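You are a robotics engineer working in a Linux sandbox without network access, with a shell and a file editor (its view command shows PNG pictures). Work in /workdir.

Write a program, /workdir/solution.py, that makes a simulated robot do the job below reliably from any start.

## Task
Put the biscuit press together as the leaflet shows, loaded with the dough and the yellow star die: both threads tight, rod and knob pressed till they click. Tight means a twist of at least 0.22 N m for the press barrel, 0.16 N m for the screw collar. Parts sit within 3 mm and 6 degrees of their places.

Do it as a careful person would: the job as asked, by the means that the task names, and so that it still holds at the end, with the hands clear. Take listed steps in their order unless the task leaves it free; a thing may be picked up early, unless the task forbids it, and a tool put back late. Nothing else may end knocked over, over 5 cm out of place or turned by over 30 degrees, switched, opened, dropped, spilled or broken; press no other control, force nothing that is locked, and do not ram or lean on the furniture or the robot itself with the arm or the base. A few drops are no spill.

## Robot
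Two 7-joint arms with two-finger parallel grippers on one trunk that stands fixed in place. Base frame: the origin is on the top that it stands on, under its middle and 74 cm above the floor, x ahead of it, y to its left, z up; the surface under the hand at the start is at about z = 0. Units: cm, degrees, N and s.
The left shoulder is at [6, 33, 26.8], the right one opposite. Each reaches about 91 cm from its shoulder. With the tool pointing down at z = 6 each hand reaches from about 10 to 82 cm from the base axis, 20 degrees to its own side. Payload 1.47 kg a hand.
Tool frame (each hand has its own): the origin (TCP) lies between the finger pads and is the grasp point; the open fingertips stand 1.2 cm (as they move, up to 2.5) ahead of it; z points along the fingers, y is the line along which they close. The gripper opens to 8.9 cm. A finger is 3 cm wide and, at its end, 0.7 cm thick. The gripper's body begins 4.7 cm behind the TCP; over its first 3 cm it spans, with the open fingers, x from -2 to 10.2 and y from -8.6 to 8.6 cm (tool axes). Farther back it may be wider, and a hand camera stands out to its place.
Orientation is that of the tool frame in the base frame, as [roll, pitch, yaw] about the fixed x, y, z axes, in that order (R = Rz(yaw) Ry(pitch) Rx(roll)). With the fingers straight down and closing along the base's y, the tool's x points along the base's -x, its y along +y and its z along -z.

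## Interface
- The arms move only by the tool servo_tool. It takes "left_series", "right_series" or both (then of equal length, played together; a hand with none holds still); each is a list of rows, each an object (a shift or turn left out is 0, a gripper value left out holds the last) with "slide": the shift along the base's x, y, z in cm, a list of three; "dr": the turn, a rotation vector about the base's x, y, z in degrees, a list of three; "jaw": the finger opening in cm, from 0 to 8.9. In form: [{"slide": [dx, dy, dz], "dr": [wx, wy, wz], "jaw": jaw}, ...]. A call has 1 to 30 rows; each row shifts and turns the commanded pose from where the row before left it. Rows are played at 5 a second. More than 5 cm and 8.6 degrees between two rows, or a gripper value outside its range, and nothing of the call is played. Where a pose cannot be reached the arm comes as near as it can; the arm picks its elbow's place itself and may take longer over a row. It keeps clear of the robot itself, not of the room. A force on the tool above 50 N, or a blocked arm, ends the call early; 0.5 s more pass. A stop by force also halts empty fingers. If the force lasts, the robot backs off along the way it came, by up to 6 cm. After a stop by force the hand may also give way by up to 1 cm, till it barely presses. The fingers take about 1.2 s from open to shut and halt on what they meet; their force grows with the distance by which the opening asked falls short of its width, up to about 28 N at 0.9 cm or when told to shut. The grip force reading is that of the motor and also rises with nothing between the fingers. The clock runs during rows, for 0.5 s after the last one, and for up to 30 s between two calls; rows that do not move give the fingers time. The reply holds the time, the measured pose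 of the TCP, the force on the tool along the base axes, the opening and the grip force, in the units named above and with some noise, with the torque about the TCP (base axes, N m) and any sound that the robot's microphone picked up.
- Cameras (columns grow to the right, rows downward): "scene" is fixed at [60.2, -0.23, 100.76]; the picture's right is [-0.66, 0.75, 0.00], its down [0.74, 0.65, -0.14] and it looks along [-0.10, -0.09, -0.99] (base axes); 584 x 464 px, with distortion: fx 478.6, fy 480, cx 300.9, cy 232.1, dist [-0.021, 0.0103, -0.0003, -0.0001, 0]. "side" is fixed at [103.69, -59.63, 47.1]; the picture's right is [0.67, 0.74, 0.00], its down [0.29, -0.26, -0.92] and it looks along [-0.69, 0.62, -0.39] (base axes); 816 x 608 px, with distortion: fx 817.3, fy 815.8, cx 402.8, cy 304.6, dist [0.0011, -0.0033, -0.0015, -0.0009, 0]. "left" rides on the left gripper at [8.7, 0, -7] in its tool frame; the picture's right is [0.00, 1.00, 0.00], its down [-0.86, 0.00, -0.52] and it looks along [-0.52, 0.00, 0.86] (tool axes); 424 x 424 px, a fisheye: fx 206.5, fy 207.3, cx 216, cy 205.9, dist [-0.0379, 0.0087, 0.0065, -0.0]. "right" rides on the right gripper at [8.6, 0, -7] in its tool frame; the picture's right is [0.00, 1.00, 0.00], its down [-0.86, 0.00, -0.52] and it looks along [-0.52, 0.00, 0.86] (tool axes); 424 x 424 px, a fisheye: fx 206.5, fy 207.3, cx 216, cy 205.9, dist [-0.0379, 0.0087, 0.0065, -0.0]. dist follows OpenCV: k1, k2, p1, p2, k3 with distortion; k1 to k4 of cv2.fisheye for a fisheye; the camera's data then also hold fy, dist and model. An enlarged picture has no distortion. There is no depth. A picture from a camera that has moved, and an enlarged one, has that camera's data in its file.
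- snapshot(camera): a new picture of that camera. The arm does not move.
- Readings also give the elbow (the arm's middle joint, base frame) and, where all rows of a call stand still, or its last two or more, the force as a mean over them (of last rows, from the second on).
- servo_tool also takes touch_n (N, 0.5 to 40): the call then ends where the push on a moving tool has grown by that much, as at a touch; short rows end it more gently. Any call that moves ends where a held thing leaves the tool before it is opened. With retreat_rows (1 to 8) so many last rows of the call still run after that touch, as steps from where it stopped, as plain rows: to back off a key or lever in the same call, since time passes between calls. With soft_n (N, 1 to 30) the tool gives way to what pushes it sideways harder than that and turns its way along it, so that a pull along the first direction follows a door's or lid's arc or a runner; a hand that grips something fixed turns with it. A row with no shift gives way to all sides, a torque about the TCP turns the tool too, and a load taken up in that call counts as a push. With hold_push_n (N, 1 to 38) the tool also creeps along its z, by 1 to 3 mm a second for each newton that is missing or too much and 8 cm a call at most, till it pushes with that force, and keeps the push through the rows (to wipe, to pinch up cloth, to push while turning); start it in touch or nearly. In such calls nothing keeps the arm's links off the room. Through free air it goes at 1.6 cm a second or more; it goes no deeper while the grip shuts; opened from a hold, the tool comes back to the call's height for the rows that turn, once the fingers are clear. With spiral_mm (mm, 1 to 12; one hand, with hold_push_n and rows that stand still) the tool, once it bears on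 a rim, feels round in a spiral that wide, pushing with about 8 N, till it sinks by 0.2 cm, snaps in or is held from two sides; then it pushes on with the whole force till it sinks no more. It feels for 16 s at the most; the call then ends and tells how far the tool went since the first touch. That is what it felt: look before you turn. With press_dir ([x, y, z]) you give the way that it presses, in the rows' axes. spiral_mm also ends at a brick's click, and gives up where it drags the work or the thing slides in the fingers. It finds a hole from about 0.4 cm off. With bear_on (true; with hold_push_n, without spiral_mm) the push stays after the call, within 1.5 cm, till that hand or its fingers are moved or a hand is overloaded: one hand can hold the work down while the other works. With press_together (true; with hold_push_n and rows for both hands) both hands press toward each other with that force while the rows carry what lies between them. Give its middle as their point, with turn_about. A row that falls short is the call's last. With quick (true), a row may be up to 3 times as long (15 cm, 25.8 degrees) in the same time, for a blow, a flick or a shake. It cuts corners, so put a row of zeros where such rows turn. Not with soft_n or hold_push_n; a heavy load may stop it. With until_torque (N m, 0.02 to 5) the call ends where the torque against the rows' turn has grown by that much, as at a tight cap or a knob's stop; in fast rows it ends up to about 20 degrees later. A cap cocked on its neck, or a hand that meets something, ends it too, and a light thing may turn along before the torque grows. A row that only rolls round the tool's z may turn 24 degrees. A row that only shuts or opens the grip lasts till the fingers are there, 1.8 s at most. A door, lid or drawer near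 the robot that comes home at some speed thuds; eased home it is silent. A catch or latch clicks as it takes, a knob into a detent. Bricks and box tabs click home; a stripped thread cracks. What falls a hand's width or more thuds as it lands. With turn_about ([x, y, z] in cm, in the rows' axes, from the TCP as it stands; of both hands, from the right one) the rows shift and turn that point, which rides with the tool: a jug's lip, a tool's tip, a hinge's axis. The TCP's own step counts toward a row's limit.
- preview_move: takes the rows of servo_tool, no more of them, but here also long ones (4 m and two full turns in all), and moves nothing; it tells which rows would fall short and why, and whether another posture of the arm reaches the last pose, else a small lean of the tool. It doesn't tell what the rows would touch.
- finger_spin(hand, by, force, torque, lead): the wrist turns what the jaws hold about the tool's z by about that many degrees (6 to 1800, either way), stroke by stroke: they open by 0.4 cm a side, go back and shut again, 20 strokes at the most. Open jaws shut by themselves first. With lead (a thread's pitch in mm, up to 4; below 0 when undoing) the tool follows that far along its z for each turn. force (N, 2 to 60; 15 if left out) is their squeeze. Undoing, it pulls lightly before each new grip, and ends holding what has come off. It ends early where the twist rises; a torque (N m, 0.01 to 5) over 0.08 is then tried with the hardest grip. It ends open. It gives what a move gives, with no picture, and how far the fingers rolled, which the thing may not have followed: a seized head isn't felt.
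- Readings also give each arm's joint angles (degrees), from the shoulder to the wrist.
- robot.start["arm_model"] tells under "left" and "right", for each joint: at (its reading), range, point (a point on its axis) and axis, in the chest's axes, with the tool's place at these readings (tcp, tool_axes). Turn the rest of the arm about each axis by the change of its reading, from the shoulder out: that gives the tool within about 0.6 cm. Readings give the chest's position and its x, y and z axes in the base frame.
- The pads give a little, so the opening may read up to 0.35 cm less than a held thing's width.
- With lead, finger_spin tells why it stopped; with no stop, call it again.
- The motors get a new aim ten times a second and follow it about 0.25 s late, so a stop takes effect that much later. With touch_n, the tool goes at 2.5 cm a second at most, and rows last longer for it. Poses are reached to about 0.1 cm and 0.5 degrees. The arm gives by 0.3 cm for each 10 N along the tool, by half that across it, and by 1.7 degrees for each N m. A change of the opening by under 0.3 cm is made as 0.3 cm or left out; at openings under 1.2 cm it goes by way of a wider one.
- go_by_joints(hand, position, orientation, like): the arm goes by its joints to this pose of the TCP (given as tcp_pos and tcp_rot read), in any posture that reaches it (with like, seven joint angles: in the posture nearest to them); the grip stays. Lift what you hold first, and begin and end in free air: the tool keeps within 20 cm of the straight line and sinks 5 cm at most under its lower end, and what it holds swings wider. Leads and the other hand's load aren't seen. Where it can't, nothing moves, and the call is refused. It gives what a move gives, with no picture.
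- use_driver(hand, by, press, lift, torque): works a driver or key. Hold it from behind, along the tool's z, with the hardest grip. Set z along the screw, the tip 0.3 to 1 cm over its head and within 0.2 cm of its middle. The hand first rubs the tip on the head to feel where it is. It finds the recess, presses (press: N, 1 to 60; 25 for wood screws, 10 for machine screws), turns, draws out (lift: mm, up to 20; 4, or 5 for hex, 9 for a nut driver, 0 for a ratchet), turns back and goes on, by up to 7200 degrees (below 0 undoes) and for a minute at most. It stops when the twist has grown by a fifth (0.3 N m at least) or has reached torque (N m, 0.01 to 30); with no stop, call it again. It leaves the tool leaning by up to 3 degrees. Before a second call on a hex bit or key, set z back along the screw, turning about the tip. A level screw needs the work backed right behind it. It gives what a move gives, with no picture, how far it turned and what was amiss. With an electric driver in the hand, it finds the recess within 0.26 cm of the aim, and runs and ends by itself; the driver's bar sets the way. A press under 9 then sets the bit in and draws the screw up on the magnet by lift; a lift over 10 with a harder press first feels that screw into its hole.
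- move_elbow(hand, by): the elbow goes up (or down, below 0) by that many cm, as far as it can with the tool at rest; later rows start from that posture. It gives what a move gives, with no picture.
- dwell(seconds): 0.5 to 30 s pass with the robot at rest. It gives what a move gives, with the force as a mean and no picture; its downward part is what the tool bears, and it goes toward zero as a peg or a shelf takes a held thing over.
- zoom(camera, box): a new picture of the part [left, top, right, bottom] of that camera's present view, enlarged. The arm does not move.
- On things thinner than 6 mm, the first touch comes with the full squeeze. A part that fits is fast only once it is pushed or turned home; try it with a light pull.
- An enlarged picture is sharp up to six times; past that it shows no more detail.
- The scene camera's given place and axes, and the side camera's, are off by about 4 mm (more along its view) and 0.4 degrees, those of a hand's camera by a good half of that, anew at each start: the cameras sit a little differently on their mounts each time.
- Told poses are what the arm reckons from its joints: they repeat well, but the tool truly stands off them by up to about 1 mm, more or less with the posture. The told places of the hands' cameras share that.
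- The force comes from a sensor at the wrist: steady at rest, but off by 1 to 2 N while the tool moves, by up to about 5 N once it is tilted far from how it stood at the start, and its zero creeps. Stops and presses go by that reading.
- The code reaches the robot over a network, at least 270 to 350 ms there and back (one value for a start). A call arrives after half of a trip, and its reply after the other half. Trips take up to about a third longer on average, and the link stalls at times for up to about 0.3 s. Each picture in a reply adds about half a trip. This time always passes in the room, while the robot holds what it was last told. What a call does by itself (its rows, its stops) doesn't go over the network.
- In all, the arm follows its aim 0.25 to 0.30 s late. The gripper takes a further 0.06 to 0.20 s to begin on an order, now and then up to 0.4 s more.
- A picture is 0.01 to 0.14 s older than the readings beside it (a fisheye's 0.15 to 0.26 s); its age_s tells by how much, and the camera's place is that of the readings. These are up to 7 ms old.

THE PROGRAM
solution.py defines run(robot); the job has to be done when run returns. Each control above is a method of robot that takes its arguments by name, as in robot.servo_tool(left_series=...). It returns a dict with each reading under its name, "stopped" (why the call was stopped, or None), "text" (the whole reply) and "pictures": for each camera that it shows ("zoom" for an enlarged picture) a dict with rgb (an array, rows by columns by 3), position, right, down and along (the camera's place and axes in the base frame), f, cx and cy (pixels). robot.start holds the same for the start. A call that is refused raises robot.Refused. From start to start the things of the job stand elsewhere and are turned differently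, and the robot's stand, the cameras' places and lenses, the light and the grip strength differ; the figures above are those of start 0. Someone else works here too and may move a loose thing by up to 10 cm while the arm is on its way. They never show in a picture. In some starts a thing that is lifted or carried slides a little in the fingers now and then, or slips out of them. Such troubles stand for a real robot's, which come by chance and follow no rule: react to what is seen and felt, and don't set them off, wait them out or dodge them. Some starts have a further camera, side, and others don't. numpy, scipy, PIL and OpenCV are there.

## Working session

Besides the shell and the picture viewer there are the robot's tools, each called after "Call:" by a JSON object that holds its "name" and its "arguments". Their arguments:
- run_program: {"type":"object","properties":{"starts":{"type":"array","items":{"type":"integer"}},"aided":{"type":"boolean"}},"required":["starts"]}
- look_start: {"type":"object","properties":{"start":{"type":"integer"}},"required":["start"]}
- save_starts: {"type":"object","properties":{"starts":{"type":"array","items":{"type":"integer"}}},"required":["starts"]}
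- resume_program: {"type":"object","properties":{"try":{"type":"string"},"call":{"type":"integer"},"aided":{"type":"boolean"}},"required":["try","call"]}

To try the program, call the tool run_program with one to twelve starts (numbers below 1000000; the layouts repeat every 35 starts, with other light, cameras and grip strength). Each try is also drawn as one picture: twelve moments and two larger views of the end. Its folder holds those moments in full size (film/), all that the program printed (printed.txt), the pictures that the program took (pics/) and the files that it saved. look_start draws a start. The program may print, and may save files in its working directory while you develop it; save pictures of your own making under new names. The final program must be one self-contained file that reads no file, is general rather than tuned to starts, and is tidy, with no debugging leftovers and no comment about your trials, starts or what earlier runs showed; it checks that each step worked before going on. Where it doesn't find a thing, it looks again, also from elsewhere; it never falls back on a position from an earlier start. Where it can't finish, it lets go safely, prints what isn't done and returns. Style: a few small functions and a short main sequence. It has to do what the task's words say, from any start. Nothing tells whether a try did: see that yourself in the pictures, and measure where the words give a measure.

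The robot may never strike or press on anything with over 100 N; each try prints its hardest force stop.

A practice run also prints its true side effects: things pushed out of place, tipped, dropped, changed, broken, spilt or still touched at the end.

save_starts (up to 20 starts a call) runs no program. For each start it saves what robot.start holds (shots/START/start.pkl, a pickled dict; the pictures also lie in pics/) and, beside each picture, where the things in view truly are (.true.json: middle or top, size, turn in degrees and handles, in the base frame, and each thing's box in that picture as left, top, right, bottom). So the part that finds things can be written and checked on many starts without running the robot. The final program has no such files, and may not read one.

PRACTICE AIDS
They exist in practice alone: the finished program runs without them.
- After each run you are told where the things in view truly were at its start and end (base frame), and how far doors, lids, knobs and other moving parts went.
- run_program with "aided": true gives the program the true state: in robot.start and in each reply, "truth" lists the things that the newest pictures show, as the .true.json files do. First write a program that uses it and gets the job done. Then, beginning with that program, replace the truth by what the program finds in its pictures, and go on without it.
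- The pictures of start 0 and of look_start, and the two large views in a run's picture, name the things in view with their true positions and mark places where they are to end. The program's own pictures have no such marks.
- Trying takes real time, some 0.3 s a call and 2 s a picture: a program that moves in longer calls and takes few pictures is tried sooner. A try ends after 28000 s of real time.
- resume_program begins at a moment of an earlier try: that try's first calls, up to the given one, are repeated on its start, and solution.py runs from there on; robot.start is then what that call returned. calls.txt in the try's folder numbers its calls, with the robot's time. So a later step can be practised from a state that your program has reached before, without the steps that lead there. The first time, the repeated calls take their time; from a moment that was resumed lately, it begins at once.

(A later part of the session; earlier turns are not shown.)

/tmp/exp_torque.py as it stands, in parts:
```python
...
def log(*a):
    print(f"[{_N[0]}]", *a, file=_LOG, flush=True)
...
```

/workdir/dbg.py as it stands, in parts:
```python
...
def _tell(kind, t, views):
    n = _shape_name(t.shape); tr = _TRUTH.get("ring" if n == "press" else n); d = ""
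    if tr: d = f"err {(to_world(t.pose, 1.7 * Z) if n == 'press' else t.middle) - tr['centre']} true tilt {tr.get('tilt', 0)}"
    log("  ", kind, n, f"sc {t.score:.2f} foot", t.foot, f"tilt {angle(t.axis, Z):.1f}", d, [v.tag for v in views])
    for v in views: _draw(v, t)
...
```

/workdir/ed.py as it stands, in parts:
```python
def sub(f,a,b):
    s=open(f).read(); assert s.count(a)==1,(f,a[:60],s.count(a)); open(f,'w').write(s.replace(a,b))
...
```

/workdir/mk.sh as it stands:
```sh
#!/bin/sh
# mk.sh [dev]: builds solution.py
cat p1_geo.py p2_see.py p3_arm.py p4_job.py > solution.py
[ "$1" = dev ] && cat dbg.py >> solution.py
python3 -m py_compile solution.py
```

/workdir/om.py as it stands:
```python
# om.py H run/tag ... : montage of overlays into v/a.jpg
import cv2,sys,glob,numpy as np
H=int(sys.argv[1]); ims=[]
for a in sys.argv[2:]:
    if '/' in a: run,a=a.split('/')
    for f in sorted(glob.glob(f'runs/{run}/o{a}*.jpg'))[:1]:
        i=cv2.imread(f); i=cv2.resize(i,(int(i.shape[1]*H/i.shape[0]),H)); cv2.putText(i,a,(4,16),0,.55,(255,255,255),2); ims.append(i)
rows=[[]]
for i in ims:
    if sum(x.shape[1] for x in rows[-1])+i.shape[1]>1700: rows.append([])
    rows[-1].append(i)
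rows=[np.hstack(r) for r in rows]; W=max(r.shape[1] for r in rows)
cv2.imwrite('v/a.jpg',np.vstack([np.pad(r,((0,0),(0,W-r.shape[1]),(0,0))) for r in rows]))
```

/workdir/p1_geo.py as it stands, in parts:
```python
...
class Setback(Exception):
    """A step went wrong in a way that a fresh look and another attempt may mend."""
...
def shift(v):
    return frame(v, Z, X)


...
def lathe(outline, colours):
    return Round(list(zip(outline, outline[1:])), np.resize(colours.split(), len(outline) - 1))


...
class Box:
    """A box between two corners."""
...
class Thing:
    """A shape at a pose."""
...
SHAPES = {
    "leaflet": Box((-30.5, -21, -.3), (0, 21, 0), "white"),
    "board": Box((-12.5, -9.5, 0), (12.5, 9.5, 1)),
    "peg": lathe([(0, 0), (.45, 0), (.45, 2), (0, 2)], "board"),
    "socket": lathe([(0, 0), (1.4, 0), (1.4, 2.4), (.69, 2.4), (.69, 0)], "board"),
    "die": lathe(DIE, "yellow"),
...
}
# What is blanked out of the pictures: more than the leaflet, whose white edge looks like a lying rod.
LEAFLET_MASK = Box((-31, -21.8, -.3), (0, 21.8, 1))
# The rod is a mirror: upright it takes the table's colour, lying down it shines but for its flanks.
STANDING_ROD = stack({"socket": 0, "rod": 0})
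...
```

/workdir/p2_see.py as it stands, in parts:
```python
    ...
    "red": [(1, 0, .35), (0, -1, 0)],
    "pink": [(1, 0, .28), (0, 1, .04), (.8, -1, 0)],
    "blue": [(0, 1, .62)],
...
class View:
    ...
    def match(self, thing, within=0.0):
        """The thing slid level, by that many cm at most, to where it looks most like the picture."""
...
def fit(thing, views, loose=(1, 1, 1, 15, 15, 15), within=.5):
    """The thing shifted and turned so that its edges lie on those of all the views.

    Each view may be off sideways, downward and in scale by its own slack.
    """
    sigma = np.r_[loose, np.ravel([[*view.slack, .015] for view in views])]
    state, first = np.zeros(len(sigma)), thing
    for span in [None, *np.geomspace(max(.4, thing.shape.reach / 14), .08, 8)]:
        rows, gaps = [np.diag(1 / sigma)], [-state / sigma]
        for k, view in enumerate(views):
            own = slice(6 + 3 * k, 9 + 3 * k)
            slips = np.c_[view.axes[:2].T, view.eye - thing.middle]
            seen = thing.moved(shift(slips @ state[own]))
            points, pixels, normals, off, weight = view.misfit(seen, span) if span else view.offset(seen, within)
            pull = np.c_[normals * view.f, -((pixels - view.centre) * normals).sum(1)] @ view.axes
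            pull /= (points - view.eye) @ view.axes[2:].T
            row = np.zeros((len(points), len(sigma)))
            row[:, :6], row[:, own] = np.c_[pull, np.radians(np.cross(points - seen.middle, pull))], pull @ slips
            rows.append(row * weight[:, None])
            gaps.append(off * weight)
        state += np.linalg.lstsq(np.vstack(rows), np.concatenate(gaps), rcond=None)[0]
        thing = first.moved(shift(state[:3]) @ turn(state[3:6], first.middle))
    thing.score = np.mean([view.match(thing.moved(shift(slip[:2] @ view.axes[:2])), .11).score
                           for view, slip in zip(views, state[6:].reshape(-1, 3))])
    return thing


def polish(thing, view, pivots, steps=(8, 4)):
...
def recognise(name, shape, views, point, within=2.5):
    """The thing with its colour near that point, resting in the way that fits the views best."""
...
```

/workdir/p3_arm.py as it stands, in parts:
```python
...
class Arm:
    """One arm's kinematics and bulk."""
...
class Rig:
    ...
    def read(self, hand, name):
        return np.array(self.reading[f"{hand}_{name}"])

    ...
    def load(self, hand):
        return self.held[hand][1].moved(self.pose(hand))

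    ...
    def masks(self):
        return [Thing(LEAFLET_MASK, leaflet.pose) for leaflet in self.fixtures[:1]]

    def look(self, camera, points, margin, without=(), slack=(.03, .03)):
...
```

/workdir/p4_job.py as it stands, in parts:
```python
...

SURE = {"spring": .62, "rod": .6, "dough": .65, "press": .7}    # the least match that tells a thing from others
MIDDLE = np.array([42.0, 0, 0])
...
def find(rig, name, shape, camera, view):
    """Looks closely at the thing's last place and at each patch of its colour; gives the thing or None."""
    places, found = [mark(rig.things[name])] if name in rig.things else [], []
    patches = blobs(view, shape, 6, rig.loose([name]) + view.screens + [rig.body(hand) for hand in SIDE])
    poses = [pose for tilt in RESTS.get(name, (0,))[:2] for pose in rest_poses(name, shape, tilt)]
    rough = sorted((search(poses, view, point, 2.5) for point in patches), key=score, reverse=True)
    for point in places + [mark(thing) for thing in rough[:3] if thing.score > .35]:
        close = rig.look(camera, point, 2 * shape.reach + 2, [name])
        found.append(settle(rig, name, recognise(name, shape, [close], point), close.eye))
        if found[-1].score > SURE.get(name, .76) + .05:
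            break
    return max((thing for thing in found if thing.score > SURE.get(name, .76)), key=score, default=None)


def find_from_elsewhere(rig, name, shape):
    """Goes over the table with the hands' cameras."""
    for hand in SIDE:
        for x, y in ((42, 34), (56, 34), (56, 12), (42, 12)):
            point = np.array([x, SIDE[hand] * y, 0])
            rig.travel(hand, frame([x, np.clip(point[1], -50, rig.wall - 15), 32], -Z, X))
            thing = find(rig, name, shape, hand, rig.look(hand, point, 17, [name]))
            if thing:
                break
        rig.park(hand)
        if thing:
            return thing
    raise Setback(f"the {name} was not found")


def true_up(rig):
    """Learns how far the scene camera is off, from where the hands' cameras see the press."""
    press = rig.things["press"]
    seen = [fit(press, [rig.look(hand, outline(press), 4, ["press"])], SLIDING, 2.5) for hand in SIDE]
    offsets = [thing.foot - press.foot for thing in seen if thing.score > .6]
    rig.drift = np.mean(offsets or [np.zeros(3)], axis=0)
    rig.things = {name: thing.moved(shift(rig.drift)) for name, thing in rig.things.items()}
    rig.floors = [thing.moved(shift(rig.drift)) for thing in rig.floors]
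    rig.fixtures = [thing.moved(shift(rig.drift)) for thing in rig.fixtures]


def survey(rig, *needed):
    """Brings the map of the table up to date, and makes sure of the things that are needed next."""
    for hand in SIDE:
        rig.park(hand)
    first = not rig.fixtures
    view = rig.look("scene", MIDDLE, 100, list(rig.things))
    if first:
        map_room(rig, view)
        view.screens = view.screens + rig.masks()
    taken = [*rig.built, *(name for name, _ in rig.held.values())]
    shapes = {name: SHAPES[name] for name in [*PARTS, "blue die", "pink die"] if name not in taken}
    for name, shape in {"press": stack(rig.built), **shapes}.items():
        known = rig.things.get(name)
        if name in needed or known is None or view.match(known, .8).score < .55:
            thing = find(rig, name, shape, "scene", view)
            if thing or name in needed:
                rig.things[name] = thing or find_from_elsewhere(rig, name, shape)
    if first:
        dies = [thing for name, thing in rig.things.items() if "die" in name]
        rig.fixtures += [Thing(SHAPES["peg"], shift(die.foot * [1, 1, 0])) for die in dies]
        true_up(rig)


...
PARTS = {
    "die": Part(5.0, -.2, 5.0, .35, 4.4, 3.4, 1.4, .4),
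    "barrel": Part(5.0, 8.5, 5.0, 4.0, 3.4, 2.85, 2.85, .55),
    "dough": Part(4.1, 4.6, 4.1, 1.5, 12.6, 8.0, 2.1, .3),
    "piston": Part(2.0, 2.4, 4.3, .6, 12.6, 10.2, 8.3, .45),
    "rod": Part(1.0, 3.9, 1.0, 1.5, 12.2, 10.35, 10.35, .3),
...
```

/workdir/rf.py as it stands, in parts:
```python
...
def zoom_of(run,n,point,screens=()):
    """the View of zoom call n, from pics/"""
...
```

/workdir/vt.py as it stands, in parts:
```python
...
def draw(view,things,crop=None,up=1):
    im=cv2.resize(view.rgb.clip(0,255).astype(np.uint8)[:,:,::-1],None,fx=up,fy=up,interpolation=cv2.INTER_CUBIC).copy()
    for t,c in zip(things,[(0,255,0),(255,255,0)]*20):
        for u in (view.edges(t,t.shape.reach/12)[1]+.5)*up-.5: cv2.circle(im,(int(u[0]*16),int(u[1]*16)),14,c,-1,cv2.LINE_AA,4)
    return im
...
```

```bash
cd /workdir && for r in 179 194 176 189; do echo $r; grep "rec spring" runs/053_start$r/log.txt | tail -n +4 | sed 's/  */ /g; s/ rec spring sc//; s/foot \[[^]]*\]//; s/true tilt/tt/' | cut -c1-90 | tail -9; done; python3 om.py 300 053_start179/517 518 053_start194/509 510 053_start189/487 488 497 508
```

```text
179
[388] 0.19  tilt 0.0 err [-46.57 18.1 2.12] tt 90 ['388_scene']
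[389] 0.61  tilt 94.2 err [ 0.47 0.24 -0.02] tt 90 ['389_scene']
[516] 0.02  tilt 0.0 err [-46.51 -41.58 2.3 ] tt 90 ['516_scene']
[517] 0.18  tilt 0.0 err [-47.36 18.2 2.19] tt 90 ['517_scene']
[518] 0.61  tilt 94.3 err [ 0.47 0.24 -0.01] tt 90 ['518_scene']
[525] 0.63  tilt 87.8 err [-0.41 0.18 -0.03] tt 90 ['525_left']
[526] 0.62  tilt 87.9 err [-0.43 0.17 -0.08] tt 90 ['526_left']
[531] 0.71  tilt 93.1 err [ 0.04 -0.01 0.07] tt 90 ['531_left']
[533] 0.71  tilt 89.8 err [-0.15 0. 0.01] tt 90 ['531_left', '533_left']
194
[380] 0.25  tilt 78.8 err [-25.68 -3.24 -0.02] tt 90 ['380_scene']
[381] 0.21  tilt 0.0 err [-25.9 -61.36 2.08] tt 90 ['381_scene']
[508] 0.20  tilt 0.0 err [-25.95 -61.41 2.07] tt 90 ['508_scene']
[509] 0.25  tilt 80.4 err [-25.6 -3.3 0.11] tt 90 ['509_scene']
[510] 0.30  tilt 98.4 err [-26.79 -5.25 0.38] tt 90 ['510_scene']
[513] 0.63  tilt 91.9 err [ 0.13 -0.16 -0.08] tt 90 ['513_left']
[514] 0.62  tilt 92.8 err [-0.44 -0.21 0.19] tt 90 ['514_left']
[518] 0.64  tilt 79.7 err [-0.19 -0.14 0.04] tt 90 ['518_left']
[520] 0.66  tilt 99.9 err [-0. -0.08 0.32] tt 90 ['518_left', '520_left']
176
[66] 0.10  tilt 0.0 err [-24.92 2.74 2.3 ] tt 90 ['066_scene']
[67] 0.63  tilt 74.3 err [-0.29 -0.04 -0.19] tt 90 ['067_scene']
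[505] 0.63  tilt 94.6 err [ 0.31 -0.09 0.05] tt 90 ['505_scene']
[506] 0.00  tilt 0.0 err [-23.45 -2.75 2.3 ] tt 90 ['506_scene']
[507] 0.64  tilt 74.3 err [-0.29 -0.04 -0.18] tt 90 ['507_scene']
[510] 0.62  tilt 79.5 err [-0.13 0.18 -0.66] tt 90 ['510_left']
[512] 0.66  tilt 99.4 err [-0.16 0.31 -0.5 ] tt 90 ['510_left', '512_left']
189
[497] 0.01  tilt 0.0 err [ 7.6 -5.99 2.32] tt 90 ['495_left', '497_left']
[505] 0.01  tilt 0.0 err [ 4.24 -4.98 2.3 ] tt 90 ['505_scene']
[506] 0.31  tilt 0.0 err [-18.77 -2.13 2.2 ] tt 90 ['506_scene']
[507] 0.28  tilt 121.3 err [-19.47 -3.01 0.12] tt 90 ['507_scene']
[508] 0.14  tilt 88.5 err [-20. -70.89 0.21] tt 90 ['508_scene']
[511] 0.02  tilt 0.0 err [9.39 0.14 2.3 ] tt 90 ['511_left']
[512] 0.69  tilt 85.8 err [ 0.19 -0.03 -0.32] tt 90 ['512_left']
[518] 0.64  tilt 81.1 err [ 0.41 -0. -0.4 ] tt 90 ['518_left']
[520] 0.65  tilt 87.1 err [ 0.17 -0.06 -0.48] tt 90 ['518_left', '520_left']
```

View /workdir/v/a.jpg

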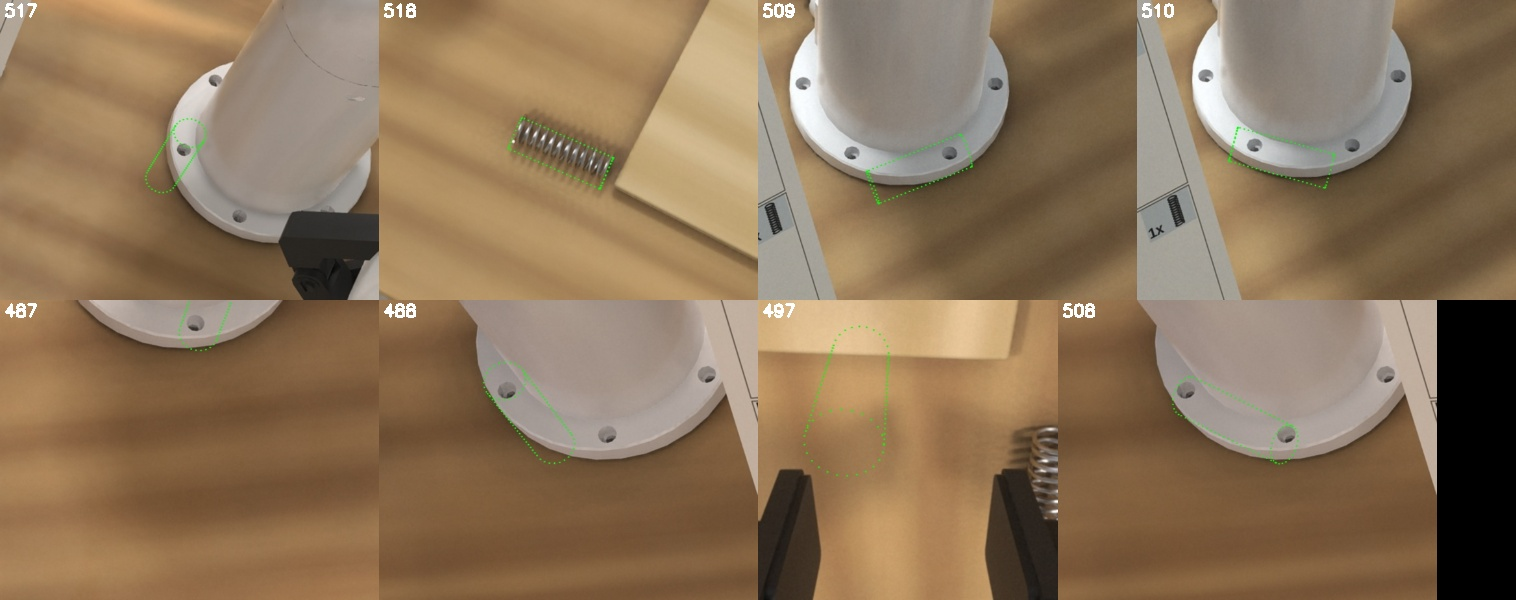

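```bash
cd /workdir && cat > /tmp/c.py <<'E'
import glob,re,numpy as np,collections
T=collections.defaultdict(list)
for f in sorted(glob.glob('runs/0[2345]*/log.txt')):
    if int(f[5:8])<27: continue
    for l in open(f):
        m=re.match(r'\[(\d+)\]\s+rec (\w+) sc (\S+) foot .* tilt (\S+) err \[([^\]]*)\] true tilt (\S+) (.*)',l)
        if m:
            e=np.linalg.norm(np.array(m[5].split(),float)[:2]); cam='scene' if 'scene' in m[7] else 'hand'
            if e<1.3: T[m[2],cam,'true',abs(float(m[6])-90)<30].append((float(m[3]),f[5:-8]+':'+m[1]))
            elif e>4: T[m[2],cam,'false',0].append((float(m[3]),f[5:-8]+':'+m[1]))
for k in sorted(T):
    v=sorted(T[k],reverse=k[2]=='false'); print(*k,len(v),[x[0] for x in v[:9]],v[0][1])
E
python3 - < /tmp/c.py
```

```text
barrel hand true True 64 [0.76, 0.76, 0.79, 0.8, 0.83, 0.83, 0.83, 0.83, 0.83] 033_start83:61
barrel scene false 0 16 [0.64, 0.58, 0.57, 0.57, 0.56, 0.56, 0.55, 0.55, 0.54] 053_start193:67
barrel scene true True 85 [0.67, 0.74, 0.76, 0.78, 0.79, 0.79, 0.8, 0.8, 0.81] 053_start192:9
collar hand false 0 1 [0.19] 053_start188:334
collar hand true False 65 [0.6, 0.6, 0.64, 0.66, 0.68, 0.68, 0.7, 0.71, 0.72] 033_start74:347
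collar scene false 0 1 [0.03] 053_start188:343
collar scene true False 82 [0.89, 0.9, 0.9, 0.9, 0.9, 0.91, 0.91, 0.91, 0.91] 030_start11:12
die hand true False 116 [0.78, 0.79, 0.8, 0.82, 0.84, 0.84, 0.85, 0.86, 0.87] 051_start58:24
die hand true True 12 [0.3, 0.32, 0.51, 0.58, 0.63, 0.66, 0.79, 0.83, 0.85] 033_start109:219
die scene false 0 2 [0.11, 0.1] 044_start13:211
die scene true False 66 [0.8, 0.82, 0.84, 0.86, 0.86, 0.86, 0.88, 0.89, 0.89] 045_start13:114
die scene true True 9 [0.36, 0.36, 0.36, 0.36, 0.37, 0.37, 0.37, 0.37, 0.59] 033_start109:122
dough hand false 0 1 [0.23] 053_start192:289
dough hand true False 58 [0.77, 0.77, 0.77, 0.78, 0.78, 0.78, 0.79, 0.79, 0.79] 051_start59:218
dough hand true True 14 [0.81, 0.82, 0.84, 0.85, 0.85, 0.86, 0.87, 0.87, 0.88] 053_start185:246
dough scene false 0 13 [0.64, 0.63, 0.63, 0.59, 0.5, 0.49, 0.48, 0.48, 0.45] 053_start193:68
dough scene true False 70 [0.77, 0.79, 0.8, 0.81, 0.81, 0.82, 0.82, 0.83, 0.83] 051_start59:10
dough scene true True 11 [0.78, 0.83, 0.83, 0.84, 0.84, 0.85, 0.86, 0.87, 0.87] 027_start36:249
knob hand false 0 2 [0.44, 0.13] 051_start59:531
knob hand true False 64 [0.83, 0.83, 0.83, 0.84, 0.84, 0.84, 0.84, 0.84, 0.84] 033_start74:611
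knob scene false 0 6 [0.67, 0.63, 0.63, 0.61, 0.04, 0.03] 048_start119:17
knob scene true False 81 [0.8, 0.8, 0.81, 0.81, 0.81, 0.81, 0.81, 0.81, 0.81] 027_start7:14
piston hand false 0 1 [0.37] 030_start11:258
piston hand true False 62 [0.83, 0.85, 0.86, 0.86, 0.86, 0.86, 0.87, 0.87, 0.87] 053_start189:268
piston scene false 0 2 [0.39, 0.39] 053_start193:283
piston scene true False 81 [0.72, 0.8, 0.81, 0.81, 0.88, 0.88, 0.88, 0.88, 0.89] 030_start11:266
press hand false 0 3 [0.43, 0.32, 0.21] 045_start13:90
press hand true False 8 [0.52, 0.69, 0.69, 0.7, 0.71, 0.74, 0.85, 0.88] 045_start13:89
press scene false 0 7 [0.51, 0.5, 0.5, 0.5, 0.5, 0.49, 0.13] 047_start14:89
press scene true False 415 [0.65, 0.65, 0.66, 0.66, 0.68, 0.69, 0.7, 0.7, 0.71] 033_start74:394
rod hand false 0 3 [0.88, 0.84, 0.16] 053_start176:297
rod hand true False 63 [0.64, 0.66, 0.69, 0.71, 0.71, 0.71, 0.72, 0.72, 0.72] 053_start188:294
rod scene false 0 11 [0.72, 0.51, 0.5, 0.5, 0.49, 0.48, 0.48, 0.48, 0.44] 053_start176:304
rod scene true False 36 [0.58, 0.61, 0.61, 0.62, 0.64, 0.64, 0.64, 0.64, 0.65] 053_start188:288
spring hand false 0 3 [0.44, 0.02, 0.01] 027_start19:502
spring hand true False 39 [0.76, 0.8, 0.8, 0.8, 0.82, 0.82, 0.83, 0.84, 0.84] 030_start15:489
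spring hand true True 36 [0.62, 0.62, 0.62, 0.62, 0.63, 0.63, 0.64, 0.64, 0.64] 027_start36:543
spring scene false 0 332 [0.81, 0.55, 0.47, 0.42, 0.4, 0.38, 0.37, 0.36, 0.36] 046_start14:86
spring scene true False 41 [0.76, 0.77, 0.78, 0.79, 0.79, 0.8, 0.8, 0.8, 0.81] 030_start15:504
spring scene true True 32 [0.39, 0.39, 0.39, 0.41, 0.59, 0.59, 0.59, 0.6, 0.6] 033_start109:103
```

```bash
cd /workdir && cat > /tmp/c.py <<'E'
from ed import *
f='p4_job.py'
sub(f,'SURE = {"spring": .62, "rod": .6, "dough": .65, "press": .7}    #','SURE = {"spring": .55, "rod": .58, "dough": .7, "press": .63}   #')
sub(f,'if found[-1].score > SURE.get(name, .76) + .05:','if found[-1].score > max(SURE.get(name, .76) + .05, .75):')
sub(f,'''    """Goes over the table with the hands' cameras."""''','''    """Goes over the table with the hands' cameras; gives the thing or None."""''')
sub(f,'''            return thing
    raise Setback(f"the {name} was not found")
''','''            return thing
    return None
''')
sub(f,'''def true_up(rig):''','''def locate(rig, name, shape, view, needed):
    """Notes where a thing is now. If it is needed, the hands' cameras help out, and take over when setbacks recur."""
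    doubted = needed and name != "press" and rig.setbacks % 3 == 2
    thing = None if doubted else find(rig, name, shape, "scene", view)
    if thing is None and needed:
        thing = find_from_elsewhere(rig, name, shape)
    if thing:
        rig.things[name] = thing
    return thing


def true_up(rig):''')
sub(f,'[*PARTS, "blue die", "pink die"]','["blue die", "pink die", *PARTS]')
sub(f,'''            thing = find(rig, name, shape, "scene", view)
            if thing or name in needed:
                rig.things[name] = thing or find_from_elsewhere(rig, name, shape)
''','''            if not locate(rig, name, shape, view, first or name in needed) and name in needed:
                raise Setback(f"the {name} was not found")
''')
sub('p2_see.py','(0, 1, .04), (.8, -1, 0)]','(0, 1, .04), (1.2, -1, 0)]')
sub('p1_geo.py','''# What is blanked out of the pictures: more than the leaflet, whose white edge looks like a lying rod.
LEAFLET_MASK = Box((-31, -21.8, -.3), (0, 21.8, 1))
''','''# Blanked out of the pictures with a margin, since their white edges look like the rod or the spring.
LEAFLET_MASK = Box((-31, -21.8, -.3), (0, 21.8, 1))
ARM_FOOT_MASK = lathe([(0, 0), (7.3, 0), (7.3, 2), (5.5, 2), (5.5, 26), (0, 26)], "white")
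''')
sub('p3_arm.py','''        return [Thing(LEAFLET_MASK, leaflet.pose) for leaflet in self.fixtures[:1]]
''','''        return ([Thing(LEAFLET_MASK, leaflet.pose) for leaflet in self.fixtures[:1]]
                + [Thing(ARM_FOOT_MASK, shift(arm.points[0] * [1, 1, 0])) for arm in self.arms.values()])
''')
E
python3 - < /tmp/c.py; awk 'length>120' p1_geo.py p2_see.py p3_arm.py p4_job.py; sh mk.sh dev; cat > /tmp/c.py <<'E'
exec(open('rf.py').read())
import glob,re,pickle
s=pickle.load(open('shots/20/start.pkl','rb')); print(Arm(s,'left').points[:2])
def recs(run,name):
    for l in open(f'runs/{run}/log.txt'):
        m=re.match(r'\[(\d+)\]\s+rec %s sc (\S+) foot \[([^\]]*)\]'%name,l)
        if m: yield int(m[1]),float(m[2]),np.array(m[3].split(),float),re.findall(r"'(\d+)_(\w+)'",l)
for run in ('053_start193','053_start188','053_start176'):
    n,sc,foot,tags=next(recs(run,'pink die')); v=zoom_of(run,n,foot)
    print(sc,[float(round(recognise(k,s,[v],foot+.4*Z).score,2)) for k,s in (('pink die',SHAPES['pink die']),('collar',SHAPES['collar']),('knob',SHAPES['knob']))])
    for k in ('collar','knob'):
        n,sc,foot,tags=next(recs(run,k)); v=zoom_of(run,n,foot); print('  pink on',k,round(recognise('pink die',SHAPES['pink die'],[v],foot+2*Z).score,2))
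v=zoom_of('053_start188',350,np.array([49.6,23.1,2])); print('pink on glared collar',recognise('pink die',SHAPES['pink die'],[v],np.array([49.6,23.1,2.7])).score, recognise('collar',SHAPES['collar'],[v],np.array([49.6,23.1,2.7])).score)
ims=[]
for run,n,y in (('053_start194',509,33),('053_start189',508,-33),('053_start179',517,33)):
    v=zoom_of(run,n,np.array([10,y,0])); st=pickle.load(open(f'shots/{int(run[9:])%35}/start.pkl','rb'))
    ims.append(draw(v,[Thing(ARM_FOOT_MASK,shift(Arm(st,'left' if y>0 else 'right').points[0]*[1,1,0]))]))
cv2.imwrite('v/a.jpg',np.hstack([cv2.resize(i,(440,350)) for i in ims]))
E
python3 - < /tmp/c.py
```

```text
[[ 6.   32.99 26.78]
 [ 6.   32.99 26.78]]
0.42 [0.81, 0.43, 0.36]
  pink on collar 0.06
  pink on knob 0.09
0.83 [0.85, 0.43, 0.34]
  pink on collar 0.07
  pink on knob 0.13
0.84 [0.83, 0.45, 0.33]
  pink on collar 0.05
  pink on knob 0.11
pink on glared collar 0.6299699544906616 0.7374539971351624
```

View /workdir/v/a.jpg

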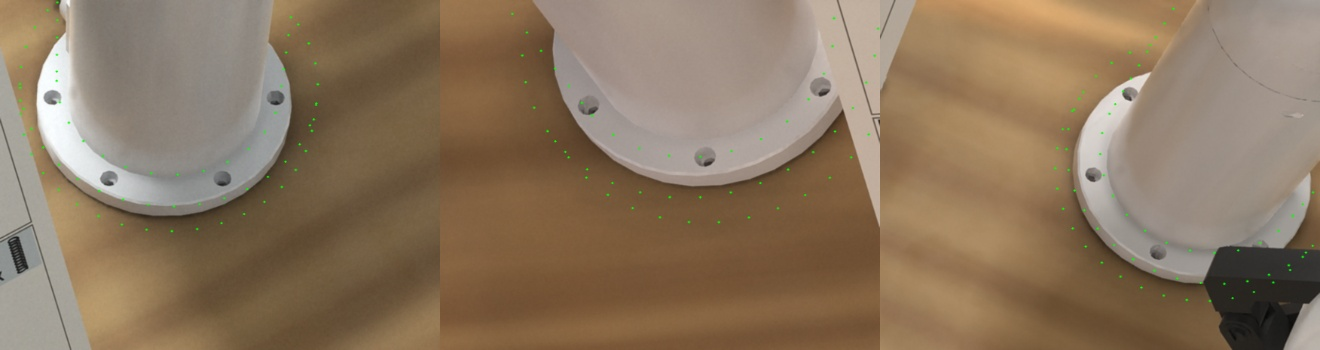

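```bash
cd /workdir; sh mk.sh dev
```

```text
(no output)
```

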